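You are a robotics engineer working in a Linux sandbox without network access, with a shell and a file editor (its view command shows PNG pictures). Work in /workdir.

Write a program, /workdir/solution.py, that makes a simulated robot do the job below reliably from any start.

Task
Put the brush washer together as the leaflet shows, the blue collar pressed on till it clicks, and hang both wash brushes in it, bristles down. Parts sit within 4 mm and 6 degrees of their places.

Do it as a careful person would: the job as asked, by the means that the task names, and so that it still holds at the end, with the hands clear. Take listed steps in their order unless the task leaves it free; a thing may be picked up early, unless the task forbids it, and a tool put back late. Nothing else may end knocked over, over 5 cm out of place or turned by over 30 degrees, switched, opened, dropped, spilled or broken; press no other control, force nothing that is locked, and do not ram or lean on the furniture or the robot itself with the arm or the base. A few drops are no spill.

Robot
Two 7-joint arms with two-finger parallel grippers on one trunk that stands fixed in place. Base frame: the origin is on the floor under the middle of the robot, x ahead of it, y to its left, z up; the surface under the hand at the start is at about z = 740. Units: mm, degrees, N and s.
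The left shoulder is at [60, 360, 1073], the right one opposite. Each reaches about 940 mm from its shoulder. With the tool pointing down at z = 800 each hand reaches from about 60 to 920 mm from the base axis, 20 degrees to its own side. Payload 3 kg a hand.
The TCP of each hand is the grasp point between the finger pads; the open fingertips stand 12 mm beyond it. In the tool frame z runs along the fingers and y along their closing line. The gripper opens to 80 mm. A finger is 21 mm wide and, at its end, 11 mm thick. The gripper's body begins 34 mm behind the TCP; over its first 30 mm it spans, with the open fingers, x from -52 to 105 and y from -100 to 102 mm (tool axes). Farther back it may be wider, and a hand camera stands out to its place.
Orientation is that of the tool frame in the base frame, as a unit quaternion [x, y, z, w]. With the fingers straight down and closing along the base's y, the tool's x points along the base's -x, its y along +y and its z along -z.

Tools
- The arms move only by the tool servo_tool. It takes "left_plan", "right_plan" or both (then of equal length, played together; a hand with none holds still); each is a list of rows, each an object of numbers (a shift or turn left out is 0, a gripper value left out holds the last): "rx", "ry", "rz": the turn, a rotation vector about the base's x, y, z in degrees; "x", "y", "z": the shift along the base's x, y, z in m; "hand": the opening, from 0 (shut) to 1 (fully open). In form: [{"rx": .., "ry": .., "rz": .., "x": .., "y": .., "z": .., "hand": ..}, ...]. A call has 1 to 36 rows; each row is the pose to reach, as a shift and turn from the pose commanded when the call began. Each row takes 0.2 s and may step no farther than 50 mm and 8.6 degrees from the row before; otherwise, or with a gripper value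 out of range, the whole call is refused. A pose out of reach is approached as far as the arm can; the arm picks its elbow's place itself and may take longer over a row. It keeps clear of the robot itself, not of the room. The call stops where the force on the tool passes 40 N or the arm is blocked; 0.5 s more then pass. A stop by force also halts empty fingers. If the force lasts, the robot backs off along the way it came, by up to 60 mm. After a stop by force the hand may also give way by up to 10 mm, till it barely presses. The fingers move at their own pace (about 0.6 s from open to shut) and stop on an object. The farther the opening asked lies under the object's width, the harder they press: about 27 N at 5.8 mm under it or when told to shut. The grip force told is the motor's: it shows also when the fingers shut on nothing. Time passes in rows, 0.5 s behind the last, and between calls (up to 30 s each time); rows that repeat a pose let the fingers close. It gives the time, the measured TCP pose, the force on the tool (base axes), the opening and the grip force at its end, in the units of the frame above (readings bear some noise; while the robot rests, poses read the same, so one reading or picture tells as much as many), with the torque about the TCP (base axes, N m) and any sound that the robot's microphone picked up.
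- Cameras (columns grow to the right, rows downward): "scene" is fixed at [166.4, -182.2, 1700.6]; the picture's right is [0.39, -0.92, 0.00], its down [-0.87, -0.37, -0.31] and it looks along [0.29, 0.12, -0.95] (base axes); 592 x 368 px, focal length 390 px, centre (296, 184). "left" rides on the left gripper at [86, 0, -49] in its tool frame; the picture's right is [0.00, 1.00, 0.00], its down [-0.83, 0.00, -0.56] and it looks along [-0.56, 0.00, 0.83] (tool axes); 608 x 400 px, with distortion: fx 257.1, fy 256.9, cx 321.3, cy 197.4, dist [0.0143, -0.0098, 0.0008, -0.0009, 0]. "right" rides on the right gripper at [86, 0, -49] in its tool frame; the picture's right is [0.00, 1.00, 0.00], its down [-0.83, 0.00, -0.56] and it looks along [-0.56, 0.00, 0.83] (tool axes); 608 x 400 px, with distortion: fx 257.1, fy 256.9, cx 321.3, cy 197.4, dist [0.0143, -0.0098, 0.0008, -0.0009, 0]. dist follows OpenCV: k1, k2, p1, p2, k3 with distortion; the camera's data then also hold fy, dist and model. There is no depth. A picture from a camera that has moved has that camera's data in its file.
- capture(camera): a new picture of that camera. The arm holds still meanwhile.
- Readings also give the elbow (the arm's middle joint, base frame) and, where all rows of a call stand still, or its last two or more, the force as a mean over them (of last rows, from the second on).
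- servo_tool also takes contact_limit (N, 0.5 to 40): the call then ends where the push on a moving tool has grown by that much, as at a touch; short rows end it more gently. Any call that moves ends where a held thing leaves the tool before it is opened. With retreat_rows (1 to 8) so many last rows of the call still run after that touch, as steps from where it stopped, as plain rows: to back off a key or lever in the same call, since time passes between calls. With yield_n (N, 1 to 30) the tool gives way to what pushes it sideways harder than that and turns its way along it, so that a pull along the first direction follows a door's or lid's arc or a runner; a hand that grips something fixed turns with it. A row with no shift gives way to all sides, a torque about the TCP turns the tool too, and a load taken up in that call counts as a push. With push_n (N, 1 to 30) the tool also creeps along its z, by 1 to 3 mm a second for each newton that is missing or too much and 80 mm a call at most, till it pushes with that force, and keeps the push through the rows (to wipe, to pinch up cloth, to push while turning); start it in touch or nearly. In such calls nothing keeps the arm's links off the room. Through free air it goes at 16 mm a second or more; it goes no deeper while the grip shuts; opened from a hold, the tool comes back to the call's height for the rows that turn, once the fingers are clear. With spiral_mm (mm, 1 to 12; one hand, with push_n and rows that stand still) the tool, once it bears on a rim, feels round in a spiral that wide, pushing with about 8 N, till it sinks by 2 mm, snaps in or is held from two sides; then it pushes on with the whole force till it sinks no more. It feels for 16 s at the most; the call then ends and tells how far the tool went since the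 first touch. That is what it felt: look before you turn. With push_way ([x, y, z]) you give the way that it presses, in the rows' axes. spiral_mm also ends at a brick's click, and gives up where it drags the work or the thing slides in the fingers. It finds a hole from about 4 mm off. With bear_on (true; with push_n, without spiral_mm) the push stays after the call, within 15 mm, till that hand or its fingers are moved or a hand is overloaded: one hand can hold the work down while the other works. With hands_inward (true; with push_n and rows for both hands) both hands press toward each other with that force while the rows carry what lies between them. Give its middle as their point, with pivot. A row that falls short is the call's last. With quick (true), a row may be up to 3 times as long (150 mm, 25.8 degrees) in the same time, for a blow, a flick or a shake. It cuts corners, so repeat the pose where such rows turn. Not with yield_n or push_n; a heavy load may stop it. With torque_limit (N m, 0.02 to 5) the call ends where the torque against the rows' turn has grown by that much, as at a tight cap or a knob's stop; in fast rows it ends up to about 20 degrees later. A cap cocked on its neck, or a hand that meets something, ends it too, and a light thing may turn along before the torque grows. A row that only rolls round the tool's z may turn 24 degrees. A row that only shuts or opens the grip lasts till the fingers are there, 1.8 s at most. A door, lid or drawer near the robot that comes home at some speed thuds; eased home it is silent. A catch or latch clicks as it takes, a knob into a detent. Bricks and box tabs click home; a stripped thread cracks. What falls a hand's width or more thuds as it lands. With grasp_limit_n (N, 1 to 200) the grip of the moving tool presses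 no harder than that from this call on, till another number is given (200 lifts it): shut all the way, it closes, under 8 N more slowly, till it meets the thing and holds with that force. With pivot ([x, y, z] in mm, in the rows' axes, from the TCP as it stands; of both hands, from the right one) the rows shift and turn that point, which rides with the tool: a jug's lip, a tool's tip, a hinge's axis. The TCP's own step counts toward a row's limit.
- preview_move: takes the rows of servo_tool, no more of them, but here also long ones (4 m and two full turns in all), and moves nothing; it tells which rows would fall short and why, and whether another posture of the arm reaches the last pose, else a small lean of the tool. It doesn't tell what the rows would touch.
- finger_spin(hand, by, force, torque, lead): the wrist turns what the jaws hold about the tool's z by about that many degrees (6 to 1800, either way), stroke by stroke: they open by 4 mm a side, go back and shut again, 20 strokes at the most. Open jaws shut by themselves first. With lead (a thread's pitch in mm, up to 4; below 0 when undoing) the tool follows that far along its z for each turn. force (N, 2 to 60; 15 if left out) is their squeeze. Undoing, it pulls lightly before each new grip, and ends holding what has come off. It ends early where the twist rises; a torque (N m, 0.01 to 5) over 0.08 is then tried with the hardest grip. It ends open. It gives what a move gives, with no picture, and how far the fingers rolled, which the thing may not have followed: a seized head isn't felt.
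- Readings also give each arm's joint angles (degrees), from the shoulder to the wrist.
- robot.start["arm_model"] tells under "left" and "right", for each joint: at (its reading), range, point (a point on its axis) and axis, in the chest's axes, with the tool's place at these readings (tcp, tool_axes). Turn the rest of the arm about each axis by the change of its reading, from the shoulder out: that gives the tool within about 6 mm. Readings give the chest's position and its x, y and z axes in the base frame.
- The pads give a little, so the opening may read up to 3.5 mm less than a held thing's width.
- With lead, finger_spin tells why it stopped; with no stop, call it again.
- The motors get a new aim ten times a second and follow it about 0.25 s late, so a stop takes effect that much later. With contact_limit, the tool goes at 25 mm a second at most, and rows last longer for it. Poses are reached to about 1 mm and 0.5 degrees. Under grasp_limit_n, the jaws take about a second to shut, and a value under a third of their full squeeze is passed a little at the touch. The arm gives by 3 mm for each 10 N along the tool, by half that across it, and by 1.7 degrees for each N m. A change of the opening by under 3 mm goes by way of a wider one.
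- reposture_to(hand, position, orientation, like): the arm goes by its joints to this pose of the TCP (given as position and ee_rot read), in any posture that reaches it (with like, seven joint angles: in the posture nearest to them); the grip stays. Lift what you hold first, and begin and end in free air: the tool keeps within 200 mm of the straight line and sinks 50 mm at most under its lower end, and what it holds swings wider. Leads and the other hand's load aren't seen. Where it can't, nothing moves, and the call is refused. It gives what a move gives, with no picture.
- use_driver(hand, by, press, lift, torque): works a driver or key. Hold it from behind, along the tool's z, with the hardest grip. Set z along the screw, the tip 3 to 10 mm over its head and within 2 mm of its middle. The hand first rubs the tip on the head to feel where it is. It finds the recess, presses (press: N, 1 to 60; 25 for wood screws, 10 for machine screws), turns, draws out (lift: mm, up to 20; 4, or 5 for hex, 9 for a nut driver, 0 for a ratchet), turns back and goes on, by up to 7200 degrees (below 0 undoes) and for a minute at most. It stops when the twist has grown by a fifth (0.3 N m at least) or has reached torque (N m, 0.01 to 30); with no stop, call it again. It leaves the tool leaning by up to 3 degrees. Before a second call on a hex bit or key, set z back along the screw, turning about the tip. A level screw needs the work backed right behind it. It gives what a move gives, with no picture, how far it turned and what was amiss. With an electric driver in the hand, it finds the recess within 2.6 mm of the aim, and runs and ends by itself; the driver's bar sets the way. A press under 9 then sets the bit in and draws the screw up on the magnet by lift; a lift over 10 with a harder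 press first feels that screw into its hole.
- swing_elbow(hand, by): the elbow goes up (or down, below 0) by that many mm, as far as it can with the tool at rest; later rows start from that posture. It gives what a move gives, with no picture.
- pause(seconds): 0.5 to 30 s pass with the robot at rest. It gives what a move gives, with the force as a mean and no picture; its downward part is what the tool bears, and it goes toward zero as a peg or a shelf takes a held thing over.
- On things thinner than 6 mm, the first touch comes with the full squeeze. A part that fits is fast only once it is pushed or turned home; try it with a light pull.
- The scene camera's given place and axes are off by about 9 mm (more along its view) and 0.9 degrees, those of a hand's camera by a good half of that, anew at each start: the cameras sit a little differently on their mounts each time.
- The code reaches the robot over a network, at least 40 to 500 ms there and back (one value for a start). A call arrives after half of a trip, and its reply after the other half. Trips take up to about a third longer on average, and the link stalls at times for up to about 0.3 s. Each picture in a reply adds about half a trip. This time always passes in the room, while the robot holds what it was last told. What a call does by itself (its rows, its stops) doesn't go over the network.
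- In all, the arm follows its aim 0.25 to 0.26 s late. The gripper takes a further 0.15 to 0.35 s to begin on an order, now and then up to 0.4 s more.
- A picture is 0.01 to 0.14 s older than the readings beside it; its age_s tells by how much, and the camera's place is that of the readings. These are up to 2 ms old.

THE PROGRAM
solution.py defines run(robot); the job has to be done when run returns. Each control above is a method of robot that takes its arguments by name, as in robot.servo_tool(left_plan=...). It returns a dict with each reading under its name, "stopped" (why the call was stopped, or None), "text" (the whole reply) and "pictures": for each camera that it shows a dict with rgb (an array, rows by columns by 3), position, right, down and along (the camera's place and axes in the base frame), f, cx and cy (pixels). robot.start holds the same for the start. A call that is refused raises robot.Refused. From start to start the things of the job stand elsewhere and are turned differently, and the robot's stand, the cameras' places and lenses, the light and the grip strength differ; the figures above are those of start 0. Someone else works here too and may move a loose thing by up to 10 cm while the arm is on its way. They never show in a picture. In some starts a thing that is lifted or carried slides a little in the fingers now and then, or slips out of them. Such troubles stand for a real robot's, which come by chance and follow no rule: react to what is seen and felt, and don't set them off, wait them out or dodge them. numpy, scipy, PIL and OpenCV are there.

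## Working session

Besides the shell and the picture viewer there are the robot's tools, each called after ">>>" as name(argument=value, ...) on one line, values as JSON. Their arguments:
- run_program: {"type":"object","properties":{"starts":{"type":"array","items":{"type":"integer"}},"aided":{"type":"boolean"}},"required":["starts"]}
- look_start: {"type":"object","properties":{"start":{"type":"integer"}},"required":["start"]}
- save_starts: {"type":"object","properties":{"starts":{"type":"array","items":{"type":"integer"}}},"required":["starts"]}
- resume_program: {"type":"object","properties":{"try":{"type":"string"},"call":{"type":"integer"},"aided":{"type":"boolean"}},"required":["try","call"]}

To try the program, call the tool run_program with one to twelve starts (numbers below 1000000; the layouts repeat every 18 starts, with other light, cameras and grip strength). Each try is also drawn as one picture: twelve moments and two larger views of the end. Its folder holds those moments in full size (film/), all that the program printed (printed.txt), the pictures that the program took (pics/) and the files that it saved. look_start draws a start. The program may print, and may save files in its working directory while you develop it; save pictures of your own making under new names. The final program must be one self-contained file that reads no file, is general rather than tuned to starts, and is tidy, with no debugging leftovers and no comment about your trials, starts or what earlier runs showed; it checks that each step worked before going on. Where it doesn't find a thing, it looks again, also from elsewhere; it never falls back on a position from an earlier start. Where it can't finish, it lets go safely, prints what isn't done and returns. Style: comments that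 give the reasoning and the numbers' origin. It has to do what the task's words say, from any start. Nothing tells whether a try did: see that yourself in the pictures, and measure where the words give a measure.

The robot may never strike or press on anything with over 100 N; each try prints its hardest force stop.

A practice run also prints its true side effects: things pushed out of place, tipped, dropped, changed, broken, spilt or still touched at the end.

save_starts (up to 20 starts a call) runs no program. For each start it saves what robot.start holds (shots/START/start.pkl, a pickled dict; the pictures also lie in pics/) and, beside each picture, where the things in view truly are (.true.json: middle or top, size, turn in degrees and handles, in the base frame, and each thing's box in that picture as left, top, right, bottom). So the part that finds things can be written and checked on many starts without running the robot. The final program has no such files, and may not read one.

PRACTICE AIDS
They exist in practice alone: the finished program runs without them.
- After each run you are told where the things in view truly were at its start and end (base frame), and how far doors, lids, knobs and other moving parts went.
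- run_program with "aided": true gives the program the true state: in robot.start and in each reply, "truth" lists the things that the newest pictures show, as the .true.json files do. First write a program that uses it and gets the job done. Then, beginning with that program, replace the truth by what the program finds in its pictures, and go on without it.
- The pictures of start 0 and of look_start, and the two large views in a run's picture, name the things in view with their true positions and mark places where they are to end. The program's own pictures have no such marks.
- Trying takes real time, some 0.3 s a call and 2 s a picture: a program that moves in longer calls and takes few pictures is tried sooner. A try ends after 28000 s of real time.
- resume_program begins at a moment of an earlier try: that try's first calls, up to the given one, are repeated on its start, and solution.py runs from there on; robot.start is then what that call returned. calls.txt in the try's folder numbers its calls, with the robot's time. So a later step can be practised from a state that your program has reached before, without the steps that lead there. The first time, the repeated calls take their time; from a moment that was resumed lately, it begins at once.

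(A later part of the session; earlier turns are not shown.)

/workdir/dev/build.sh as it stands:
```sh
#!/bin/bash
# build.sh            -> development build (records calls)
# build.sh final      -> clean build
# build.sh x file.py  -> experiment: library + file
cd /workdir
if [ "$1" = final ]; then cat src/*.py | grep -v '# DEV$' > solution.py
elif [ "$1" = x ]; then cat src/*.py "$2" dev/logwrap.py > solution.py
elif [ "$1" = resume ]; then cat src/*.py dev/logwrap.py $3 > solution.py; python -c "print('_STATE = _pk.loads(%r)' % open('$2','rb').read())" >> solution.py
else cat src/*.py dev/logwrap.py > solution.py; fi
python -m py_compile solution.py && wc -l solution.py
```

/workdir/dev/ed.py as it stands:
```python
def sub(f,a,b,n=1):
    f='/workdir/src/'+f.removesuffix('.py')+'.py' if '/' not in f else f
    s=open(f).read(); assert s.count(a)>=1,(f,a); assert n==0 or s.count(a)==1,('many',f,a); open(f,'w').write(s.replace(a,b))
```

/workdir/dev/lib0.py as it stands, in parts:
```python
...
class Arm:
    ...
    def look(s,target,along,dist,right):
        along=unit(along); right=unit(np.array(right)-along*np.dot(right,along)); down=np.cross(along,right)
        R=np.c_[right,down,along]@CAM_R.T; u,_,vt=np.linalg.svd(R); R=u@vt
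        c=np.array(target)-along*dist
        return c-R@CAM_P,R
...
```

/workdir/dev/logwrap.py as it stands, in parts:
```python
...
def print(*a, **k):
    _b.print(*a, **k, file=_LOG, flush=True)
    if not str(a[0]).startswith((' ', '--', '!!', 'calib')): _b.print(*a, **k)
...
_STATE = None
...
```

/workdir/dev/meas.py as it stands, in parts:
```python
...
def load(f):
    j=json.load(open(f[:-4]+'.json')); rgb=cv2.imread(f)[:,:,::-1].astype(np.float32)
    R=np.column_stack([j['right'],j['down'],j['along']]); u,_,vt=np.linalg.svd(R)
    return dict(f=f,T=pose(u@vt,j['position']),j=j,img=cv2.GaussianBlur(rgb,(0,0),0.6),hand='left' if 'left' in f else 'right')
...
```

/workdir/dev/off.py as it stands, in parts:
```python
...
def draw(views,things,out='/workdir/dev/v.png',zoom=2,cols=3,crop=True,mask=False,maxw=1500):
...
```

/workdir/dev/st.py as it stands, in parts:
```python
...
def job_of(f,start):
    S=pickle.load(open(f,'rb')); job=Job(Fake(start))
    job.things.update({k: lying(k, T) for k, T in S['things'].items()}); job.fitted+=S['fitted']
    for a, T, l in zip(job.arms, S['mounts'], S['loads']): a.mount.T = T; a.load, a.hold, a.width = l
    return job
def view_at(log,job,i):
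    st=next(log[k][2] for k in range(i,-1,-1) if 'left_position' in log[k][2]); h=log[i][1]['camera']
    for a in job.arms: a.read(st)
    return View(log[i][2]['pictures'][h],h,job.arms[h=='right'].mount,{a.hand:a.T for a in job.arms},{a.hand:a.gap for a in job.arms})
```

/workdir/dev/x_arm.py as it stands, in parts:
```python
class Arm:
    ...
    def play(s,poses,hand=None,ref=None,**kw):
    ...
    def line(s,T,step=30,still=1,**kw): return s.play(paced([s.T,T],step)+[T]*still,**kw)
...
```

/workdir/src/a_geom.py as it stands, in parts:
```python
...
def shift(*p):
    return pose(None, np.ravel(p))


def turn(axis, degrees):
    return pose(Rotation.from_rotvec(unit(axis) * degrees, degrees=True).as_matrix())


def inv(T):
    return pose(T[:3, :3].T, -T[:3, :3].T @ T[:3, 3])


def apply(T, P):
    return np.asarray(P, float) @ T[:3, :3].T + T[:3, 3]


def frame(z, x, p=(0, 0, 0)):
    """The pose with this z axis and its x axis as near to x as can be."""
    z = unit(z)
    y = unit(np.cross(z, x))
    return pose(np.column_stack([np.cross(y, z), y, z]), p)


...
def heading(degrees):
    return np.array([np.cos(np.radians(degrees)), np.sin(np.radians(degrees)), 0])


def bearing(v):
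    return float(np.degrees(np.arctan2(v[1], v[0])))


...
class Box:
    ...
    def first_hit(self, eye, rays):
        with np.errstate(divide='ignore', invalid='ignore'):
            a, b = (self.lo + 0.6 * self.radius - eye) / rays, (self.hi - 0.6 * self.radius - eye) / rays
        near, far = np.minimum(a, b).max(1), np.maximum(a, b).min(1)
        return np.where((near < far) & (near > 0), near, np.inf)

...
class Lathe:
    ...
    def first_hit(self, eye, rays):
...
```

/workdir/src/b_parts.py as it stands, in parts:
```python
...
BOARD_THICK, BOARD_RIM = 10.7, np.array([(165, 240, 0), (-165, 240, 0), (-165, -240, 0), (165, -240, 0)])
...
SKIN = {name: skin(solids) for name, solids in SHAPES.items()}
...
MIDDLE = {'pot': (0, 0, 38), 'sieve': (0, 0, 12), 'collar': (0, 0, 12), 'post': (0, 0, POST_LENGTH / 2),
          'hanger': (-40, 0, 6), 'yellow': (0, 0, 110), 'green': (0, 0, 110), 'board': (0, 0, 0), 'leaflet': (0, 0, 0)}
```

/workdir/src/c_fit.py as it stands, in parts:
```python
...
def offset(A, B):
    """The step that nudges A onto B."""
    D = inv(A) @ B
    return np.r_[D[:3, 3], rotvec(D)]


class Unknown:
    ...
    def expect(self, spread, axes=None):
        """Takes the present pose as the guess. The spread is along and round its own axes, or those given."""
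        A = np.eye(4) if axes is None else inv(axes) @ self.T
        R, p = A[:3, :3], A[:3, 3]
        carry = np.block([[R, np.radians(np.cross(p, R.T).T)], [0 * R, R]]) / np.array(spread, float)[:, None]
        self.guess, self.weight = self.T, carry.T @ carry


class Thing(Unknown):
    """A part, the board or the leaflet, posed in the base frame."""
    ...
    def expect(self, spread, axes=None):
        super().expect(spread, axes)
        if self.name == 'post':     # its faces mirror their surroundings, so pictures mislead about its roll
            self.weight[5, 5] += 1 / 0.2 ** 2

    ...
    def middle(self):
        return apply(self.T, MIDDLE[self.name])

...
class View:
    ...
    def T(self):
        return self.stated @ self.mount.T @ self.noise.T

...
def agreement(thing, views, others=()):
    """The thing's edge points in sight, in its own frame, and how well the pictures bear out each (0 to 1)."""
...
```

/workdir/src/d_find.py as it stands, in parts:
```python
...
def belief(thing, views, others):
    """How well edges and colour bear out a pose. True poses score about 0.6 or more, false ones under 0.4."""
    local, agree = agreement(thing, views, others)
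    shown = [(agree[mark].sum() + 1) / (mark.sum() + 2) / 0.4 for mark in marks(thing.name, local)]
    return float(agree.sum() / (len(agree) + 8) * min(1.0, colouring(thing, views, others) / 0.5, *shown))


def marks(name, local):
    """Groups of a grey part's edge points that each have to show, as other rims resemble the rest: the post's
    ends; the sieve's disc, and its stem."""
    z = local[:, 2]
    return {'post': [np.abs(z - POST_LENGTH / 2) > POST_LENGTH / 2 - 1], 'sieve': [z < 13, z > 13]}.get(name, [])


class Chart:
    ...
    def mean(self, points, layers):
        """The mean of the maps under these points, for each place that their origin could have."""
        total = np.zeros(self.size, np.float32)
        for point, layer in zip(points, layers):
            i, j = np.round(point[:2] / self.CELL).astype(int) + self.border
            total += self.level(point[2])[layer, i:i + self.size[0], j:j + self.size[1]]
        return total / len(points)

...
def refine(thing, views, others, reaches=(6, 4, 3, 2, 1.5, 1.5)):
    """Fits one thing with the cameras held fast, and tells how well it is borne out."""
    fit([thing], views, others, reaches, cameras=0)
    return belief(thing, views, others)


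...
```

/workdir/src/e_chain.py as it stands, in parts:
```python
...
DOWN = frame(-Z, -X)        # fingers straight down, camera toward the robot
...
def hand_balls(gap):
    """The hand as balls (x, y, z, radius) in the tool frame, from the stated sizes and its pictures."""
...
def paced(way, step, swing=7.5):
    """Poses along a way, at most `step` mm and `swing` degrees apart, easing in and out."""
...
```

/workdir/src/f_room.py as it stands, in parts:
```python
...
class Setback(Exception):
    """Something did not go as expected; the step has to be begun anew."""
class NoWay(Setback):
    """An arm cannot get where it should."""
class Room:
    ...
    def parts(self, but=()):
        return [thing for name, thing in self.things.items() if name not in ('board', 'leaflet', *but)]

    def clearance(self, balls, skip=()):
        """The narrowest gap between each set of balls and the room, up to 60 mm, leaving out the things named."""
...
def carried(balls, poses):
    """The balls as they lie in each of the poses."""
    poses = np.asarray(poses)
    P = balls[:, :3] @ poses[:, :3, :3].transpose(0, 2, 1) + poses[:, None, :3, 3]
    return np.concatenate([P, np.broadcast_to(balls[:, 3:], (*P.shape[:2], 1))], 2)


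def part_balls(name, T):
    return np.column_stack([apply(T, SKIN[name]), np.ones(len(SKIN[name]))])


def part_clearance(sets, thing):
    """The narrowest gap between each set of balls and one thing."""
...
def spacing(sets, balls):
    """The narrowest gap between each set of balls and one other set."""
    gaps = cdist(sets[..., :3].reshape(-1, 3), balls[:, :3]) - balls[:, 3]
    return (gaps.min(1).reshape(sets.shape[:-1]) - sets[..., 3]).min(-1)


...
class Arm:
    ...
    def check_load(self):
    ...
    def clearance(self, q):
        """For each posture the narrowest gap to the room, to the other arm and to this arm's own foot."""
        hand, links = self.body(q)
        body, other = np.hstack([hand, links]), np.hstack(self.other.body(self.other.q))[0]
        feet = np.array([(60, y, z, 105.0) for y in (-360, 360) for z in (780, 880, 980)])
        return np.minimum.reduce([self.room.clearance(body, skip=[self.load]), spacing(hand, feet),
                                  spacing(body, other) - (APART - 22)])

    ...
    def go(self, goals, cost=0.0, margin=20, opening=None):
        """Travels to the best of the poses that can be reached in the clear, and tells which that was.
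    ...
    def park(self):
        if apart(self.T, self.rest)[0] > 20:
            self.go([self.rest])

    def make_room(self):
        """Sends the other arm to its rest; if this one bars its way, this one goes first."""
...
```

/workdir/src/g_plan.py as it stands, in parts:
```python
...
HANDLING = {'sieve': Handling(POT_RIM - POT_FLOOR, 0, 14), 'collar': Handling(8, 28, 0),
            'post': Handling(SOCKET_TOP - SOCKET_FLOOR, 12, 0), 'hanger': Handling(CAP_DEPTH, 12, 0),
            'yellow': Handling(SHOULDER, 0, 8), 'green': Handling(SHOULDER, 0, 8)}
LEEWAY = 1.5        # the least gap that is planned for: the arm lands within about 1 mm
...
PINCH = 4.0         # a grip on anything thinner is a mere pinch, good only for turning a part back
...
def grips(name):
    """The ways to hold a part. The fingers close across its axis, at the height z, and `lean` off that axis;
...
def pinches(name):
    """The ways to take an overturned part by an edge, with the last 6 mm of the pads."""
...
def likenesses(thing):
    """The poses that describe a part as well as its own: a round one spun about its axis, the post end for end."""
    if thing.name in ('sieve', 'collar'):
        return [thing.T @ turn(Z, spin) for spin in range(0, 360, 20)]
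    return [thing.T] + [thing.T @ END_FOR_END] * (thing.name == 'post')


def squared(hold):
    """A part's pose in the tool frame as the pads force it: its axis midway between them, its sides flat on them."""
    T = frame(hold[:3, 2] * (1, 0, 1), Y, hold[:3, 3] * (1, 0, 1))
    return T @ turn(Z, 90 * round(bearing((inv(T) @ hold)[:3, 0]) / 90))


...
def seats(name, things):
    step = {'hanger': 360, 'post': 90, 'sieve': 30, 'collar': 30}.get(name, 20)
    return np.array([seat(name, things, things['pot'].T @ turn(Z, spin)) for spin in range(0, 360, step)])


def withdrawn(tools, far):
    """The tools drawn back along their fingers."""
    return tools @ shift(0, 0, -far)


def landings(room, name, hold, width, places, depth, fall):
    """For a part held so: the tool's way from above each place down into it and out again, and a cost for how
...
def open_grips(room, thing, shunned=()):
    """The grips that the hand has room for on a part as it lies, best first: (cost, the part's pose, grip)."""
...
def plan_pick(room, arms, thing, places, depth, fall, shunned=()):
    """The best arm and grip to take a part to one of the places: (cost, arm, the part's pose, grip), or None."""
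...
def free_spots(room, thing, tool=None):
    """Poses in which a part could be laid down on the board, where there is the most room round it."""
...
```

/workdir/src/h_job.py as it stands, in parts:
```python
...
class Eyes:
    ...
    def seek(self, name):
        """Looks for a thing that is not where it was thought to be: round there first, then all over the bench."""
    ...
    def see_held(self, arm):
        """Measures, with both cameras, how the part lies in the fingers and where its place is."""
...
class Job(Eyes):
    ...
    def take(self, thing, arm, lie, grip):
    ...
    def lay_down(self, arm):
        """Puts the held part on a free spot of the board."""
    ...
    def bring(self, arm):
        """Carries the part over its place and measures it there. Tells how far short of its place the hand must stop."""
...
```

```bash
cd /workdir/dev; cat st.py; cat > t30.py <<'E'
# replay see_held with the scores of all trials
from st import *
import st as _s
run,st=sys.argv[1],int(sys.argv[2]); n=int(run.split('start')[1])%18
log=load('../runs/'+run); job=job_of(f'../runs/{run}/state_{st}.pkl',n); arm=next(a for a in job.arms if a.load); c=list(map(int,sys.argv[3:])); S=[]
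G=Job.see_held.__globals__; _ref=G['refine']
def ref(thing,views,others,*a):
    s=_ref(thing,views,others,*a); loc,ag=agreement(thing,views,others); m=marks(thing.name,loc)
    print('     trial %.2f'%s, offset(thing.guess,thing.T), 'support %.2f'%(ag.sum()/(len(ag)+8)), [(int(k.sum()),round(float(ag[k].sum()),1)) for k in m]); return s
G['refine']=ref
for a,b in zip(c[::2],c[1::2]):
    V=[view_at(log,job,a),view_at(log,job,b)]; arm.look=lambda:V[0]; arm.other.look=lambda:V[1]
    T0=arm.T@arm.hold
    job.see_held(arm)
draw(V,[Thing(arm.load,T0)],zoom=4,cols=2,out='w.png'); a=cv2.imread('w.png'); draw(V,[job.things[arm.load]],zoom=4,cols=2,out='w.png'); b=cv2.imread('w.png')
cv2.imwrite('v.png',np.hstack([cv2.resize(i,None,fx=600/i.shape[0],fy=600/i.shape[0]) for i in (a,b)]))
E
OMP_NUM_THREADS=1 python t30.py 026_start69 73 75 76 79 80 | cut -c1-170
```

```text
from off import *
from fake import Fake
def job_of(f,start):
    S=pickle.load(open(f,'rb')); job=Job(Fake(start))
    job.things.update({k: lying(k, T) for k, T in S['things'].items()}); job.fitted+=S['fitted']
    for a, T, l in zip(job.arms, S['mounts'], S['loads']): a.mount.T = T; a.load, a.hold, a.width = l
    return job
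def view_at(log,job,i):
    st=next(log[k][2] for k in range(i,-1,-1) if 'left_position' in log[k][2]); h=log[i][1]['camera']
    for a in job.arms: a.read(st)
    return View(log[i][2]['pictures'][h],h,job.arms[h=='right'].mount,{a.hand:a.T for a in job.arms},{a.hand:a.gap for a in job.arms})
     trial 0.73 [-0.09 -1.27 -1.38 -0.21 -0.16  0.  ] support 0.73 [(16, 10.2)]
   held post score 0.73 pot 0.67 slid [ 1.69 -0.42  0.56  0.1  -0.71 -0.16] off [ 0.26  0.09 39.43  0.12 -0.52  0.07] [0.84 0.63 0.66 0.62]
     trial 0.37 [-0.63 -0.78 -0.05 -0.12  0.37 -0.  ] support 0.70 [(3, 0.1)]
     trial 0.37 [-0.63 -0.78 -0.05 -0.12  0.37 -0.  ] support 0.70 [(3, 0.0)]
     trial 0.37 [-0.62 -0.78 -0.05 -0.12  0.37 -0.  ] support 0.71 [(3, 0.0)]
     trial 0.34 [-18.34  -1.42   2.08  -0.53  13.73  -0.01] support 0.34 [(28, 19.1)]
     trial 0.34 [ 19.74  -0.32   1.16   0.03 -14.9    0.  ] support 0.41 [(1, 0.0)]
     trial 0.28 [-19.56  -0.56  -0.87  -0.09  14.12   0.  ] support 0.28 [(28, 13.8)]
     trial 0.40 [ 22.61  -0.43   0.81  -0.15 -14.05  -0.01] support 0.40 [(0, 0.0)]
     trial 0.07 [-39.92   0.86   6.77   0.44  27.38   0.01] support 0.14 [(28, 5.3)]
     trial 0.42 [ 25.15  -0.43   0.73  -0.15 -16.45  -0.01] support 0.42 [(0, 0.0)]
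     trial 0.36 [-0.63 -0.78 -0.05 -0.12  0.38 -0.  ] support 0.71 [(3, 0.0)]
     trial 0.36 [-0.66 -0.78 -0.05 -0.12  0.4  -0.  ] support 0.70 [(3, 0.0)]
     trial 0.36 [-0.66 -0.78 -0.05 -0.12  0.39 -0.  ] support 0.70 [(3, 0.0)]
     trial 0.38 [-0.64 -0.78 -0.05 -0.12  0.37 -0.  ] support 0.70 [(3, 0.1)]
     trial 0.35 [-0.65 -0.78 -0.06 -0.12  0.4  -0.  ] support 0.70 [(3, 0.0)]
     trial 0.35 [-0.64 -0.78 -0.05 -0.12  0.38 -0.  ] support 0.70 [(3, 0.0)]
     trial 0.24 [-5.35 -0.22 -3.89 -0.05 -3.45  0.  ] support 0.24 [(4, 4.0)]
     trial 0.42 [ 2.41 -0.55  0.81 -0.22  4.13 -0.  ] support 0.42 [(16, 8.4)]
     trial 0.23 [-5.58 -0.22 -1.86 -0.05 -3.28  0.  ] support 0.23 [(4, 1.8)]
     trial 0.35 [-0.68 -0.78 -0.06 -0.12  0.43 -0.  ] support 0.70 [(3, 0.0)]
     trial 0.52 [12.37 -0.34  0.76 -0.08 -1.16 -0.  ] support 0.52 [(17, 10.9)]
     trial 0.18 [-5.48 -0.25  2.12 -0.07 -3.25  0.  ] support 0.23 [(4, 0.9)]
     trial 0.36 [-0.65 -0.78 -0.05 -0.12  0.38 -0.  ] support 0.70 [(3, 0.0)]
     trial 0.71 [-0.87 -0.79 13.1  -0.16  0.87  0.  ] support 0.71 [(5, 4.4)]
   held post score 0.71 pot 0.69 slid [-11.93   0.25  -6.88  -0.05   0.93   0.08] off [-0.2  -0.02 12.78  0.03  0.81  0.12] [0.78 0.64 0.69 0.63]
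```

View /workdir/dev/v.png

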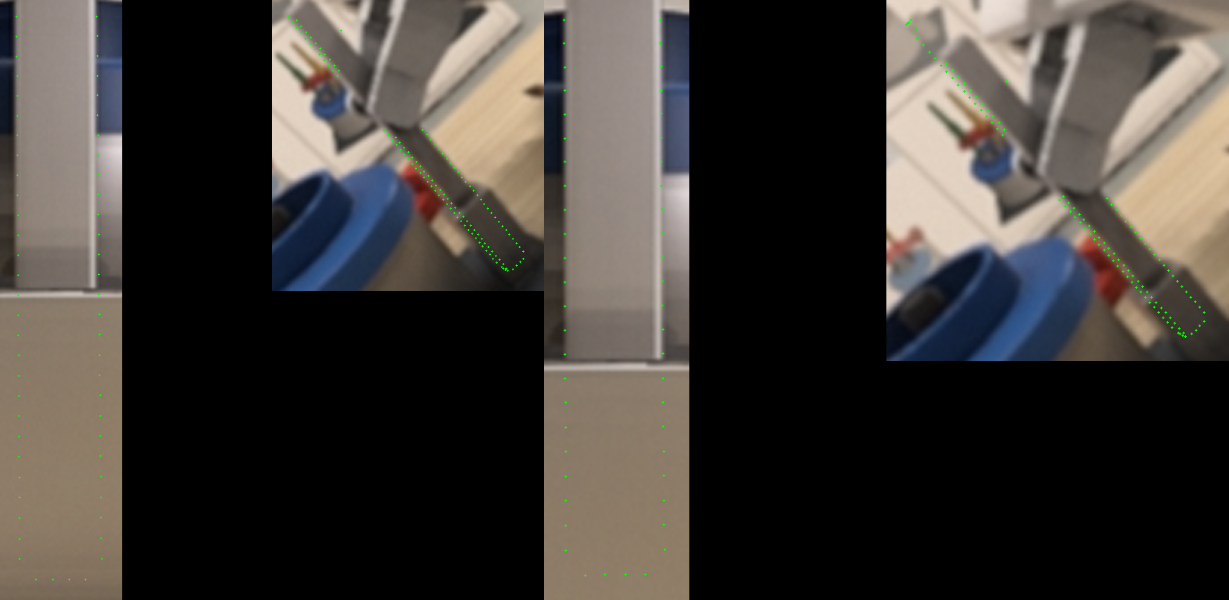

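```bash
cd /workdir/dev; python - <<'E'
from ed import sub
sub('d_find',"""    shown = [(agree[mark].sum() + 1) / (mark.sum() + 2) / 0.4 for mark in marks(thing.name, local)]
""","""    # A handful of points may chance to lie before a like background, so they prove nothing.
    shown = [(agree[mark].sum() + 1) / (mark.sum() + 2) / 0.4 for mark in marks(thing.name, local) if mark.sum() > 7]
""")
sub('f_room','''class NoWay(Setback):
    """An arm cannot get where it should."""
''','''class NoWay(Setback):
    """An arm cannot get where it should."""


class Missing(Setback):
    """A thing is nowhere on the bench."""
''')
sub('h_job',"raise Setback(f'the {name} is not to be found')","raise Missing(f'the {name} is not to be found')")
sub('h_job',"self.setbacks[step] += 1\n","self.setbacks[step] += 3 if isinstance(setback, Missing) else 1     # more searching shows nothing new\n")
sub('g_plan',"""    if name in ('sieve', 'collar'):     # set down on the rim they right themselves, from up to about 70 and 77 degrees
        attitudes = [turn(Y, -tip) for tip in ((0, 25, 48) if name == 'sieve' else (0, 62, 68))]
""","""    if name in ('sieve', 'collar'):     # set down on its rim the sieve rights itself, from up to about 70 degrees
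        attitudes = [turn(Y, -tip) for tip in ((0, 25, 48) if name == 'sieve' else (0,))]
""")
sub('h_job','''        """Takes a part so that it can go into the washer. If it lies too awkwardly, it is first laid down elsewhere."""
        for detours in range(3):
            thing, (depth, _, fall) = self.things[name], HANDLING[name]
            plan = plan_pick(self.room, self.arms, thing, seats(name, self.things), depth, fall, self.failed_grips)
            if plan is None or (plan[0] > 11 and not detours):      # the usual plans cost 2 to 8
                detour = plan_pick(self.room, self.arms, thing, free_spots(self.room, thing), 10, 6, self.failed_grips)
                if detour:
                    self.lay_down(self.take(thing, *detour[1:]))
                    self.seek(name)
                    continue
            if plan is None:
                break
            return self.take(thing, *plan[1:])
        self.doubted.add(name)
        raise Setback(f'no grip on the {name} leads to its place')
''','''        """Takes a part so that it can go into the washer. If it lies too awkwardly, it is first brought elsewhere."""
        for detours in range(3):
            thing, (depth, _, fall) = self.things[name], HANDLING[name]
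            plan_for = functools.partial(plan_pick, self.room, self.arms, thing, shunned=self.failed_grips)
            if name == 'collar' and thing.T[2, 2] < 0:      # upside down, it need only be lifted, to be handed over
                plan = plan_for(shift(0, 0, 80) @ likenesses(thing), 0, 0)
            else:
                plan = plan_for(seats(name, self.things), depth, fall)
            awkward = plan is None or (plan[0] > 11 and name != 'collar' and not detours)       # the usual cost is 2 to 8
            if awkward and (detour := plan_for(free_spots(self.room, thing), 10, 6)):
                self.lay_down(self.take(thing, *detour[1:]))
            elif plan:
                return self.take(thing, *plan[1:])
            else:
                self.drag(thing)
            self.seek(name)
        raise Setback(f'no grip on the {name} leads to its place')

    def drag(self, thing):
        """Draws a part that leaves the fingers no room into the open, with shut fingertips pressed on its top."""
        self.doubted.add(thing.name)
        ways, cost = drags(self.room, thing)
        arm = sorted(self.arms, key=lambda arm: -arm.side * thing.middle[1])[self.setbacks[thing.name] % 2]
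        arm.make_room()
        arm.grip(0)
        _, start, end = ways[arm.go(ways, cost, margin=10)]
        if arm.line(shift(0, 0, -8) @ start, contact_limit=3):
            arm.play(paced([arm.T, end @ inv(start) @ arm.T], 4), push_n=4, push_way=[0, 0, -1])
        print('   dragged', arm.T[:3, 3], start[:3, 3], end[:3, 3], arm.force, arm.reply['stopped']) # DEV
        arm.line(shift(0, 0, 50) @ arm.T, contact_limit=10)
''')
sub('h_job','''    def let_go(self, arm):
''','''    def hand_over(self, giver):
        """Passes the collar, pinched by its skirt, to the other hand, which takes it by the neck."""
        taker, grip, collar = giver.other, grips('collar')[0], self.things['collar']
        giver.make_room()
        # The hands meet high over the board. Both point downward by 18 degrees, as the pinch leans by twice that.
        spots = apply(self.things['board'].T, [(x, 0, z) for z in (250, 300) for x in (-40, -100, 20)])
        giver.go([frame(3 * heading(-90 * giver.side) - Z, Z, spot) for spot in spots], np.arange(6) / 3)
        collar.T = giver.T @ giver.hold
        tools = np.array(likenesses(collar)) @ grip.tool
        gaps = spacing(carried(hand_balls(80), tools), carried(hand_balls(giver.gap), [giver.T])[0])
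        i = taker.go(np.stack([withdrawn(tools, 110), tools], 1), 100 / np.maximum(gaps, 1), opening=80)
        print('   taker gap', gaps[i], gaps.max(), giver.q, taker.q) # DEV
        collar.T = tools[i] @ grip.hold
        for spread in (5, 2):       # it is looked at from afar, and again between the fingers
            collar.expect((spread,) * 6)
            if refine(collar, [taker.look(), giver.look()], []) < 0.4:
                raise Setback('the collar is not to be made out in the fingers')
            print('   offered', belief(collar, [taker.look()], []), offset(collar.guess, collar.T)) # DEV
            if taker.line(collar.T @ grip.tool, contact_limit=4):
                raise Setback('the hand touched something on its way to the collar')
            giver.check_load()
        taker.grip(0)
        print('   gap', taker.gap, giver.gap, taker.force, giver.force) # DEV
        if not grip.width - 4.5 < taker.gap < grip.width + 3:
            raise Setback('the fingers did not close on the collar as they should')
        taker.load, taker.width, taker.hold = 'collar', grip.width, squared(inv(taker.T) @ collar.T)
        self.let_go(giver)
        self.doubted.discard('collar')
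        taker.line(withdrawn(taker.T, 60), contact_limit=10)
        return taker

    def let_go(self, arm):
''')
sub('h_job','''        try:
            short = self.bring(arm)
''','''        try:
            if name == 'collar' and arm.width < PINCH:
                arm = self.hand_over(arm)
            short = self.bring(arm)
''')
sub('g_plan','''def watch_poses(''','''def drags(room, thing):
    """The tool's ways to come down on a part's middle and draw it 40 mm along, and their costs."""
    name, back = thing.name, inv(thing.T)
    above = thing.middle + 100 * Z
    depth = min(solid.first_hit(apply(back, above), -back[None, :3, 2])[0] for solid in thing.solids)
    if np.isinf(depth):
        raise NoWay(f'the {name} can be neither gripped nor drawn')
    ways, cost = [], []
    for along in map(heading, range(0, 360, 30)):
        track = [shift(far * along + 4 * Z) @ thing.T for far in (5, 20, 40)]       # lifted, as its floor is no hindrance
        there = Thing(name, shift(40 * along) @ thing.T)
        free = room.clearance(carried(part_balls(name, np.eye(4)), track), skip=[name]).min() > 0.5
        # The bench ends just before the board, so the part must not come near that edge.
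        options = open_grips(room, there) if free and apply(inv(room.things['board'].T), there.middle)[0] > -130 else []
        for spin in range(0, 360, 45):
            start = shift(above + (12 - depth) * Z + 5 * along) @ turn(Z, spin) @ DOWN
            ways.append([shift(0, 0, 50) @ start, start, shift(40 * along) @ start])
            fits = room.clearance(carried(hand_balls(0), ways[-1]), skip=[name]).min() > LEEWAY
            cost.append(options[0][0] + 20 / len(options) if options and fits else np.inf)
    return np.array(ways), np.array(cost)


def watch_poses(''')
E
cat t23.py; cat > t31.py <<'E'
# dry run of drag / hand-over with the kinematic stand-in
from st import *
G=Job.see_held.__globals__
if sys.argv[1]=='drag':
    job=job_of('../runs/023_start64/state_245.pkl',64%18); S=pickle.load(open('../runs/023_start64/state_245.pkl','rb')); print(S['fitted'],S['doubted'],list(S['things']))
    t=job.things['post']; print(t.middle,t.T[:3,2], apply(inv(job.things['board'].T),t.middle))
    t0=time.time(); w,c=drags(job.room,t); print(time.time()-t0); print(c.reshape(12,8)); job.drag(t)
else:
  for n in map(int,sys.argv[2:]):
    for side in (0,1):
      for k in (0,1):
        f=sorted(glob.glob('../runs/026_start%d/state_*.pkl'%n),key=lambda s:int(s.split('_')[-1][:-4]))[3]
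        job=job_of(f,n%18); giver=job.arms[side]; g=pinches('collar')[k]
        for a in job.arms: a.load=None; a.park()
        giver.grip(2); giver.load,giver.hold,giver.width='collar',g.hold,g.width
        G['refine']=G['belief']=lambda *a:1; Arm.look=lambda s:None
        giver.other.grip=lambda o,a=giver.other: Arm.grip(a,57)
        t0=time.time(); print(n,giver.hand,k,end=' ')
        try: a=job.hand_over(giver); job.arms[0].make_room() if a is job.arms[0] else a.make_room(); print('    ok %.0f s'%(time.time()-t0))
        except Setback as e: print('    FAIL',e)
E
OMP_NUM_THREADS=1 python t31.py drag 2>&1 | cut -c1-200;  OMP_NUM_THREADS=1 python t31.py hand 66 72 2>&1 | grep -v "offered\|   gap"| cut -c1-200
```

```text
from st import *
run,st,name=sys.argv[1],int(sys.argv[2]),sys.argv[3]; n=int(run.split('start')[1])%18
job=job_of(f'../runs/{run}/state_{st}.pkl',n); th=job.things[name]; H=HANDLING[name]; print(th.T)
t=time.time(); print(len(open_grips(job.room,th)),'grips')
print('direct',plan_pick(job.room,job.arms,th,seats(name,job.things),H.depth,H.fall) is not None, time.time()-t)
print('detour',plan_pick(job.room,job.arms,th,free_spots(job.room,th),10,6) is not None, time.time()-t)
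['sieve', 'collar'] {'post'} ['pot', 'board', 'leaflet', 'hanger', 'yellow', 'green', 'sieve', 'collar', 'post']
[764.83 163.5  744.47] [-0.03  1.   -0.  ] [179.07 133.26  -5.97]
7.711000919342041
[[  inf   inf   inf   inf   inf   inf   inf   inf]
 [15.89   inf   inf   inf   inf   inf   inf   inf]
 [ 8.71   inf   inf  8.71   inf   inf   inf  8.71]
 [  inf   inf   inf   inf   inf   inf   inf   inf]
 [  inf   inf   inf   inf   inf   inf   inf   inf]
 [  inf   inf   inf   inf   inf   inf   inf   inf]
 [  inf   inf   inf   inf   inf   inf   inf   inf]
 [  inf   inf   inf   inf   inf   inf   inf   inf]
 [  inf   inf   inf   inf   inf   inf   inf   inf]
 [  inf   inf   inf   inf   inf   inf   inf   inf]
 [  inf   inf   inf   inf   inf   inf   inf   inf]
 [  inf   inf   inf   inf   inf   inf   inf   inf]]
   dragged [767.33 167.83 753.29] [767.33 167.83 761.29] [787.33 202.47 761.29] [ 0.  -1.  -0.5] None
66 left 0       follow right [ 44.   9. -22. 125.  94.  63. -30.] [ 18.   9.   6. 125.  91.  60. -31.] (6.821210263296962e-13, 6.179388787729909e-12) False
   taker gap 28.753279327450926 28.794355227773636 [ 10.82   2.23  -4.03 140.41  83.86  71.51  39.48] [ 17.8    8.7    5.74 125.17  91.5   59.85 -30.51]
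    ok 4 s
66 left 1       follow right [ 54.  -4. -25. 141.  97.  55. -34.] [ 22.  -4.   7. 141.  98.  57. -34.] (6.233367514443361e-13, 6.191844381772927e-12) False
   taker gap 28.794355227787847 28.794355227787847 [ 10.82   2.23  -4.03 140.41  83.86  71.51  39.48] [ 21.83  -3.87   6.79 140.61  98.    57.44 -34.21]
    ok 4 s
66 right 0       follow left [ 17. -11. -31. 146.  64.  81. -37.] [ -8.  -9.  -7. 146.  66.  85. -38.] (5.796914039811764e-13, 6.169547138813927e-12) False
   taker gap 28.794355227773565 28.794355227773565 [ 38.51  18.3    1.51 118.08 106.81  49.18  43.92] [ -8.18  -9.32  -6.5  146.08  66.1   85.37 -38.11]
    ok 5 s
66 right 1    taker gap 28.753279327452724 28.79435522778789 [ 38.51  18.3    1.51 118.08 106.81  49.18  43.92] [ 13.79   5.29 -26.4  129.45  69.84  87.26 -36.01]
    ok 5 s
72 left 0       follow right [ 27. -19. -29. 154.  70.  71. -34.] [ -0. -16.  -3. 154.  74.  78. -36.] (3.639754730461873e-13, 6.187304827965691e-12) False
   taker gap 28.75327932745092 28.794355227773636 [ 48.79  -1.28  -6.12 144.01 114.59  50.04  35.4 ] [ -0.43 -16.44  -3.1  153.64  74.16  78.1  -36.09]
    ok 4 s
72 left 1       follow right [ 26. -26. -29. 160.  68.  68. -33.] [ -1. -23.  -3. 159.  74.  78. -36.] (2.604892696897332e-13, 6.202098122516816e-12) False
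   taker gap 28.794355227787896 28.794355227787896 [ 43.73   5.32  -6.48 136.   108.6   53.14  38.92] [ -1.22 -22.5   -2.79 159.25  73.66  78.35 -35.68]
    ok 5 s
72 right 0       follow left [ 61. -23. -36. 156.  87.  49. -35.] [ 18. -18.   4. 156.  94.  63. -34.] (3.3898176189599563e-13, 6.172744877016426e-12) False
   taker gap 28.79435522777365 28.79435522777365 [ 22.38  -4.29  -2.68 148.19  94.53  63.47  38.23] [ 18.21 -18.43   3.85 155.81  93.67  62.66 -34.46]
    ok 4 s
72 right 1       follow left [ 53.  -5. -36. 140.  88.  63. -34.] [ 14.  -4.   3. 140.  89.  65. -34.] (4.4487012026191134e-13, 6.169051850178855e-12) False
   taker gap 28.753279327452688 28.794355227787825 [ 18.8   -4.29   0.88 148.19  94.65  63.71  38.25] [ 13.76  -3.76   3.26 140.41  89.07  65.21 -33.62]
    ok 5 s
```

```bash
cd /workdir; cat > dev/x_one.py <<'E'


# ---- development only: stop once one more part is fitted
_undone = Job.undone
Job.undone = lambda self: [] if len(self.fitted) > len(_STATE['fitted']) else _undone(self)
_MAXN = 3
E
dev/build.sh resume runs/023_start62/state_88.pkl dev/x_one.py
```

```text
2029 solution.py
```

>>> resume_program(try="023_start62", call=88)

```text
start 62: the program ran to its end; ended at 349 s after 48 calls; force stops 0; side effects: none; picture: runs/028_start62/film.png
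truly, at the start (base frame, mm): washer pot middle [501.0, 44.0, 789.0], turned -75.0 degrees; scrub sieve middle [326.0, -33.0, 785.0], turned -16.0 degrees; square post middle [615.0, 30.0, 764.0], turned -65.0 degrees; brush hanger middle [678.0, 89.0, 762.0], turned 127.0 degrees; green wash brush middle [460.0, -175.0, 765.0], turned -89.0 degrees; yellow wash brush middle [459.0, -110.0, 765.0], turned -89.0 degrees; splash collar middle [425.0, 246.0, 763.0], turned -127.0 degrees; brush washer board middle [505.0, 22.0, 753.0], turned -89.0 degrees; brush washer leaflet middle [851.0, 80.0, 873.0], turned -91.0 degrees
truly, at the end (base frame, mm): washer pot middle [501.0, 44.0, 789.0], turned -75.0 degrees; scrub sieve middle [326.0, -46.0, 785.0], turned -8.0 degrees; square post middle [615.0, 30.0, 764.0], turned -76.0 degrees; brush hanger middle [678.0, 89.0, 762.0], turned 127.0 degrees; green wash brush middle [460.0, -175.0, 765.0], turned -89.0 degrees; yellow wash brush middle [459.0, -110.0, 765.0], turned -89.0 degrees; splash collar middle [498.0, 55.0, 832.0], turned 57.0 degrees
The brush washer is put together, with both brushes in it.
calls 49 pictures 19 real 111 cpu 32
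```

```bash
cd /workdir; cut -c1-230 $(ls -d runs/028_*)/log.txt
```

```text
-- call 88 clock 227.7 cpu 1 ['sieve']
      follow left [-14. -20.  48. 147.  19.  48.  70.] [ 25. -13.   9. 148.   2.  45.  83.] (1.6367619453425608, 0.28751838144300707) False
   spot collar 0.80 (array([483.76, 198.85, 763.65]), array([ 0.  ,  0.01, -1.  ]))
   seated collar [-142.07   21.06  -68.25] tilt 179.4
   plan collar left cost 16.7 grip at [  0.   -46.15  -9.6 ] along [-0.6  0.   0.8] x [0.8 0.  0.6]
   there collar 0.71 moved 2.2 [-0.2   1.29 -0.77 -0.92 -0.43  0.01]
   there collar 0.78 moved 1.5 [ 0.71 -0.66 -0.66  0.53 -0.26 -0.  ]
   gap 1.9 miss [-1.01  0.59  0.37 -0.03 -0.13  0.01] [ 0.03 -0.06  0.09]
      follow right [ 39. -19. -24. 155.  83.  60. -34.] [ 11. -18.   1. 155.  87.  68. -34.] (3.9361035775237347, 0.36544901552017256) False
   taker gap 28.79435522778782 28.79435522778782 [ 11.3   1.2  13.8 141.5  98.2  60.3  39.2] [ 11.3 -17.7   1.6 155.   86.7  68.1 -34.3]
   offered 0.8120394834783143 [-0.04  1.43 -2.37  0.05 -2.77  0.18]
   offered 0.7587409088903286 [ 0.27  0.04  0.19 -0.38 -0.14  0.02]
   gap 56.6 1.9 [-0.13  0.14  0.04] [-0.9 -0.9 -0.3]
   watcher cost 2.9 [240.89 139.08 112.38] jaw [-0.96  0.28 -0.  ] [  11.6   37.3    1.5   82.    21.6   87.  -143. ]
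   held collar score 0.71 pot 0.77 slid [-0.04 -0.45 -2.1  -0.28 -0.61  0.01] off [-0.35 -0.07 47.98  0.25 -0.67  0.  ] [0.85 0.78 0.77 0.69]
-- call 123 clock 324.9 cpu 29 ['sieve']
   held collar score 0.74 pot 0.75 slid [-0.16  0.24  0.7  -0.06 -0.01 -0.01] off [-0.29  0.62 14.27 -0.03  0.01  0.  ] [0.84 0.77 0.85 0.62]
   hover h 11.4 off [-0.17  0.55  0.   -0.03  0.01  0.  ] F [-0.03  0.01 -0.78] tq [ 0.02 -0.01  0.01] gap 56.6 {}
      heard snap
   lowered h 0.4 off [-0.15 -0.04  0.   -0.17 -0.17 -0.  ] F [-0.5  0.7 -1.8] tq [ 0.1  -0.09 -0.01] gap 56.6 {'heard': 'snap', 'stopped in row 4 (right hand)': "the force on the tool changed by as much as was asked; the commanded
   held collar score 0.73 pot 0.77 slid [ 0.01  0.05  0.25 -0.04 -0.07 -0.  ] off [-0.05  0.18  0.12 -0.13 -0.24 -0.  ] [0.84 0.77 0.84 0.65]
   in place collar 0.80
   seated collar [ 0.02 -0.17  0.02] tilt 0.1
The brush washer is put together, with both brushes in it.
calls 49 pictures 19 real 111 cpu 32
```

```bash
cd /workdir; dev/build.sh resume runs/023_start64/state_245.pkl dev/x_one.py; grep -n "^-- call\|letting go\|^post\|spot post" runs/023_start64/log.txt | cut -c1-150 | head -40
```

```text
2029 solution.py
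1:-- call 0 clock 0.0 cpu 1 []
9:   spot post 0.64 (array([699.63,  33.12, 764.03]), array([-0.03,  1.  , -0.01]))
10:-- call 23 clock 32.6 cpu 36 []
15:      letting go of sieve at [544.78 158.14 945.56]
20:-- call 35 clock 107.5 cpu 42 []
43:-- call 106 clock 398.8 cpu 203 []
50:-- call 118 clock 423.0 cpu 205 ['sieve']
55:      letting go of collar at [662.78 183.19 876.26]
60:-- call 130 clock 453.2 cpu 211 ['sieve']
69:-- call 147 clock 484.7 cpu 220 ['sieve']
86:-- call 172 clock 517.9 cpu 224 ['sieve', 'collar']
91:      letting go of post at [709.64 -13.24 851.17]
93:post: the post has slipped out of the fingers
95:-- call 184 clock 526.1 cpu 230 ['sieve', 'collar']
96:   spot post 0.44 (array([575.35, -97.99, 765.44]), array([1.  , 0.03, 0.06]))
97:   spot post 0.44 (array([ 522.79, -106.98,  756.88]), array([-1.  , -0.  , -0.05]))
98:   spot post 0.43 (array([465.16, 264.16, 744.21]), array([ 1.  ,  0.04, -0.  ]))
99:   spot post 0.52 (array([ 544.84, -108.61,  759.64]), array([-1.  , -0.02, -0.03]))
101:post: no grip on the post leads to its place
103:-- call 210 clock 634.9 cpu 295 ['sieve', 'collar']
104:   spot post 0.45 (array([396.52, 111.5 , 748.28]), array([-0.  ,  1.  ,  0.03]))
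105:   spot post 0.16 (array([563.2 , 192.65, 768.08]), array([-0.05, -0.97,  0.23]))
107:   spot post 0.46 (array([465.08, 264.18, 744.43]), array([-1.  , -0.04,  0.  ]))
108:   spot post 0.47 (array([ 520.52, -174.6 ,  762.58]), array([0.99, 0.01, 0.13]))
110:   spot post 0.66 (array([764.83, 163.5 , 744.47]), array([-0.03,  1.  , -0.  ]))
112:post: no grip on the post leads to its place
114:-- call 245 clock 782.0 cpu 352 ['sieve', 'collar']
115:   spot post 0.53 (array([763.22, 163.18, 748.2 ]), array([-0.06,  1.  ,  0.06]))
117:post: no grip on the post leads to its place
119:-- call 251 clock 798.8 cpu 365 ['sieve', 'collar']
120:   spot post 0.57 (array([763.02, 163.37, 748.84]), array([-0.06,  1.  ,  0.07]))
126:post: the fingers did not close on the post as they should
128:-- call 264 clock 846.9 cpu 380 ['sieve', 'collar']
129:   spot post 0.56 (array([763.28, 163.55, 748.33]), array([-0.06,  1.  ,  0.06]))
131:post: no grip on the post leads to its place
133:-- call 270 clock 857.9 cpu 392 ['sieve', 'collar']
134:   spot post 0.57 (array([763.15, 163.14, 748.18]), array([-0.06,  1.  ,  0.07]))
141:post: the fingers did not close on the post as they should
143:-- call 283 clock 907.8 cpu 408 ['sieve', 'collar']
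144:   spot post 0.46 (array([763.04, 163.68, 748.23]), array([-0.06,  1.  ,  0.07]))
```

>>> resume_program(try="023_start64", call=245)

```text
start 64: the program ran to its end; ended at 871 s after 37 calls; force stops 0; side effects: none; picture: runs/029_start64/film.png
truly, at the start (base frame, mm): washer pot middle [573.0, 64.0, 789.0], turned -7.0 degrees; scrub sieve middle [533.0, 221.0, 793.0], turned 135.0 degrees; square post middle [701.0, 33.0, 764.0], turned -48.0 degrees; brush hanger middle [735.0, -98.0, 764.0], turned -134.0 degrees; green wash brush middle [549.0, -173.0, 765.0], turned -88.0 degrees; yellow wash brush middle [546.0, -108.0, 765.0], turned -88.0 degrees; splash collar middle [693.0, 225.0, 763.0], turned 18.0 degrees; brush washer board middle [591.0, 24.0, 753.0], turned -88.0 degrees
truly, at the end (base frame, mm): washer pot middle [573.0, 64.0, 789.0], turned -7.0 degrees; scrub sieve middle [544.0, 153.0, 793.0], turned 130.0 degrees; square post middle [622.0, 58.0, 830.0], turned 83.0 degrees; brush hanger middle [735.0, -98.0, 764.0], turned -134.0 degrees; green wash brush middle [549.0, -173.0, 765.0], turned -88.0 degrees; yellow wash brush middle [546.0, -108.0, 765.0], turned -88.0 degrees; splash collar middle [572.0, 79.0, 837.0], turned -29.0 degrees
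The brush washer is put together, with both brushes in it.
calls 38 pictures 17 real 71 cpu 19
```

```bash
cd /workdir; cut -c1-200 $(ls -d runs/029_*)/log.txt | head -60
```

```text
-- call 245 clock 795.6 cpu 1 ['sieve', 'collar']
   spot post 0.76 (array([742.47,  47.17, 754.48]), array([0.95, 0.32, 0.01]))
   seated post [121.48   5.28 -75.03] tilt 89.6
   plan post left cost 8.6 grip at [-12.5   0.  100. ] along [ 0.97 -0.   -0.26] x [ 0.26 -0.    0.97]
   there post 0.82 moved 1.1 [-0.18 -0.36 -0.43  0.14 -0.24  0.  ]
   there post 0.61 moved 1.0 [-0.1   0.53 -0.17  0.3  -0.39  0.04]
   gap 8.9 miss [-0.04  0.12  0.44  0.15  0.29 -0.3 ] [-0.1   0.18  0.2 ]
   watcher cost 2.5 [ 115.9  -200.74   93.65] jaw [-0.99  0.13 -0.  ] [  23.    41.6   -6.4   84.3   40.2   68.1 -122. ]
   held post score 0.67 pot 0.62 slid [ 0.23  0.14 -0.23 -0.06 -0.09 -0.31] off [-0.97 -1.52 74.29 -0.13  0.25 -0.07] [0.55 0.71 0.26 0.62]
-- call 262 clock 834.0 cpu 15 ['sieve', 'collar']
   held post score 0.76 pot 0.61 slid [-0.35  0.29  0.51  0.12 -0.04  0.53] off [-1.26 -0.1  51.14  0.45  0.17  0.16] [0.63 0.78 0.28 0.62]
   held post score 0.71 pot 0.56 slid [ 0.17 -0.21 -0.31 -0.02  0.09 -0.1 ] off [ 0.54 -1.19 37.48 -0.1  -0.29  0.26] [0.63 0.7  0.25 0.57]
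   held post score 0.75 pot 0.58 slid [ 0.32  0.07 -0.09  0.03  0.63  0.11] off [ 0.55 -0.09 37.34  0.08 -0.4  -0.25] [0.65 0.76 0.16 0.58]
   hover h 37.4 off [ 1.8  -0.41 -0.    0.09 -0.44  0.27] F [ 0.07 -0.04 -0.58] tq [ 0.   -0.03 -0.01] gap 8.9 {}
   lowered h 1.5 off [ 0.05 -0.18  0.   -0.11 -0.29  0.12] F [-1.  -0.6  1. ] tq [-0.03  0.04  0.01] gap 8.9 {'stopped in row 5 (left hand)': "the force on the tool changed by as much as was asked; th
   pressed h 1.5 off [-0.06 -0.1   0.   -0.11 -0.29  0.12] F [-0.9  0.3  0.8] tq [-0.06  0.05  0.02] gap 8.9 {'stopped in row 7 (left hand)': "the force on the tool changed by as much as was asked; th
   held post score 0.77 pot 0.58 slid [-0.76 -0.24  0.71 -0.02 -0.9  -0.1 ] off [-0.43  0.17  0.41 -0.22  0.61 -0.24] [0.63 0.76 0.21 0.6 ]
   in place post 0.75
   seated post [-0.12  0.04  0.8 ] tilt 0.1
The brush washer is put together, with both brushes in it.
calls 38 pictures 17 real 71 cpu 19
```

```bash
cd /workdir; cat > dev/x_wedge.py <<'E'


# ---- development only: lay parts close along an edge first, to rehearse getting them out
_rng = np.random.default_rng()
_TODO = {'post', 'hanger', 'yellow', 'green'}
_install = Job.install
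def _wedging(self, name):
    globals()['_MAXN'] = 16
    if name in _TODO and name not in self.doubted and not any(a.load for a in self.arms):
        _TODO.discard(name)
        thing, board = self.things[name], self.things['board'].T
        gap = _rng.uniform(2, 8)
        if name == 'hanger': atts = [turn(X, roll) for roll in (0, 90, -90)][_rng.integers(3):][:1]
        else:
            up = Z @ thing.T[:3, :3]
            atts = [turn(Y, -90) @ turn(Z, -90 * round(bearing(up) / 90) if name == 'post' else -bearing(up))]
        places = []
        for edge in _rng.permutation(3):
            for att in atts:
                for flip in (0, 180):
                    A = turn(Z, flip) @ att; P = apply(A, SKIN[name]); A = shift(-P[:, 0].mean(), gap - P[:, 1].min(), -BOARD_THICK - P[:, 2].min() + 3) @ A
                    for s in (-70, 0, 70):
                        E = [shift(s, 240, 0), shift(s, -240, 0) @ turn(Z, 180), shift(165, 2 * s, 0) @ turn(Z, -90)][edge]
                        T = board @ E @ A
                        if min(part_clearance(part_balls(name, T), o) for o in self.room.parts([name])) > 8: places.append(T)
            plan = places and plan_pick(self.room, self.arms, thing, np.array(places), 10, 24)
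            if plan: break
        if plan:
            arm = self.take(thing, *plan[1:])
            ways, tight = landings(self.room, name, arm.hold, arm.width, np.array(places), 10, 24)
            arm.make_room(); low = ways[arm.go(ways, tight, margin=8), 1]; arm.line(low, contact_limit=4)
            print('      wedging', name, 'gap %.1f' % gap, apply(inv(board) @ arm.T @ arm.hold, MIDDLE[name]))
            self.let_go(arm)
            raise Setback('wedged on purpose')
    _install(self, name)
Job.install = _wedging
E
ls runs/026_start66/state* ; grep "^-- call" runs/026_start66/log.txt runs/026_start70/log.txt | grep "'collar'\]$"
```

```text
runs/026_start66/state_0.pkl
runs/026_start66/state_113.pkl
runs/026_start66/state_126.pkl
runs/026_start66/state_143.pkl
runs/026_start66/state_155.pkl
runs/026_start66/state_167.pkl
runs/026_start66/state_180.pkl
runs/026_start66/state_190.pkl
runs/026_start66/state_23.pkl
runs/026_start66/state_35.pkl
runs/026_start66/state_50.pkl
runs/026_start66/state_63.pkl
runs/026_start66/state_80.pkl
runs/026_start66/state_95.pkl
runs/026_start66/log.txt:-- call 80 clock 213.7 cpu 74 ['sieve', 'collar']
runs/026_start66/log.txt:-- call 95 clock 254.5 cpu 83 ['sieve', 'collar']
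runs/026_start70/log.txt:-- call 67 clock 174.9 cpu 136 ['sieve', 'collar']
runs/026_start70/log.txt:-- call 79 clock 211.6 cpu 145 ['sieve', 'collar']
```

```bash
cd /workdir; dev/build.sh x dev/x_wedge.py; cat dev/t17.py
```

```text
2058 solution.py
# regression of searches: survey and seek
from st import *
import off,os
off.print=lambda *a,**k:None
names=sys.argv[1].split(',')
def caps(log,a,b): return [i for i in range(a,b) if log[i][0]=='capture']
for run in sys.argv[2:]:
    n=int(run.split('start')[1])%18; log=load(run)
    fs=sorted(glob.glob(run+'/state_*.pkl'),key=lambda f:int(f.split('_')[-1][:-4]))
    f=next(f for f in fs if 'pot' in pickle.load(open(f,'rb'))['things']); job=job_of(f,n); k=int(f.split('_')[-1][:-4])
    c=caps(log,0,k+1); V=[view_at(log,job,i) for i in c[-8:-5]+c[-4:-1]+c[-10:-8]+[c[-5],c[-1]]]
    b=job.things['board'].middle[:2]; out=run[-11:]
    for name in names:
        old=job.things.pop(name); t=time.time(); ok=job.spot(name,V,(b-(230,480),b+(300,480)))
        out+=' | %s %s'%(name[:3],'%.2f d%.1f a%.0f %.0fs'%(belief(job.things[name],V,job.others(name)),norm(job.things[name].middle-old.middle),angle(old.T[:3,2],job.things[name].T[:3,2]),time.time()-t) if ok else 'NONE'); job.things[name]=old
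    print(out,flush=True)
```

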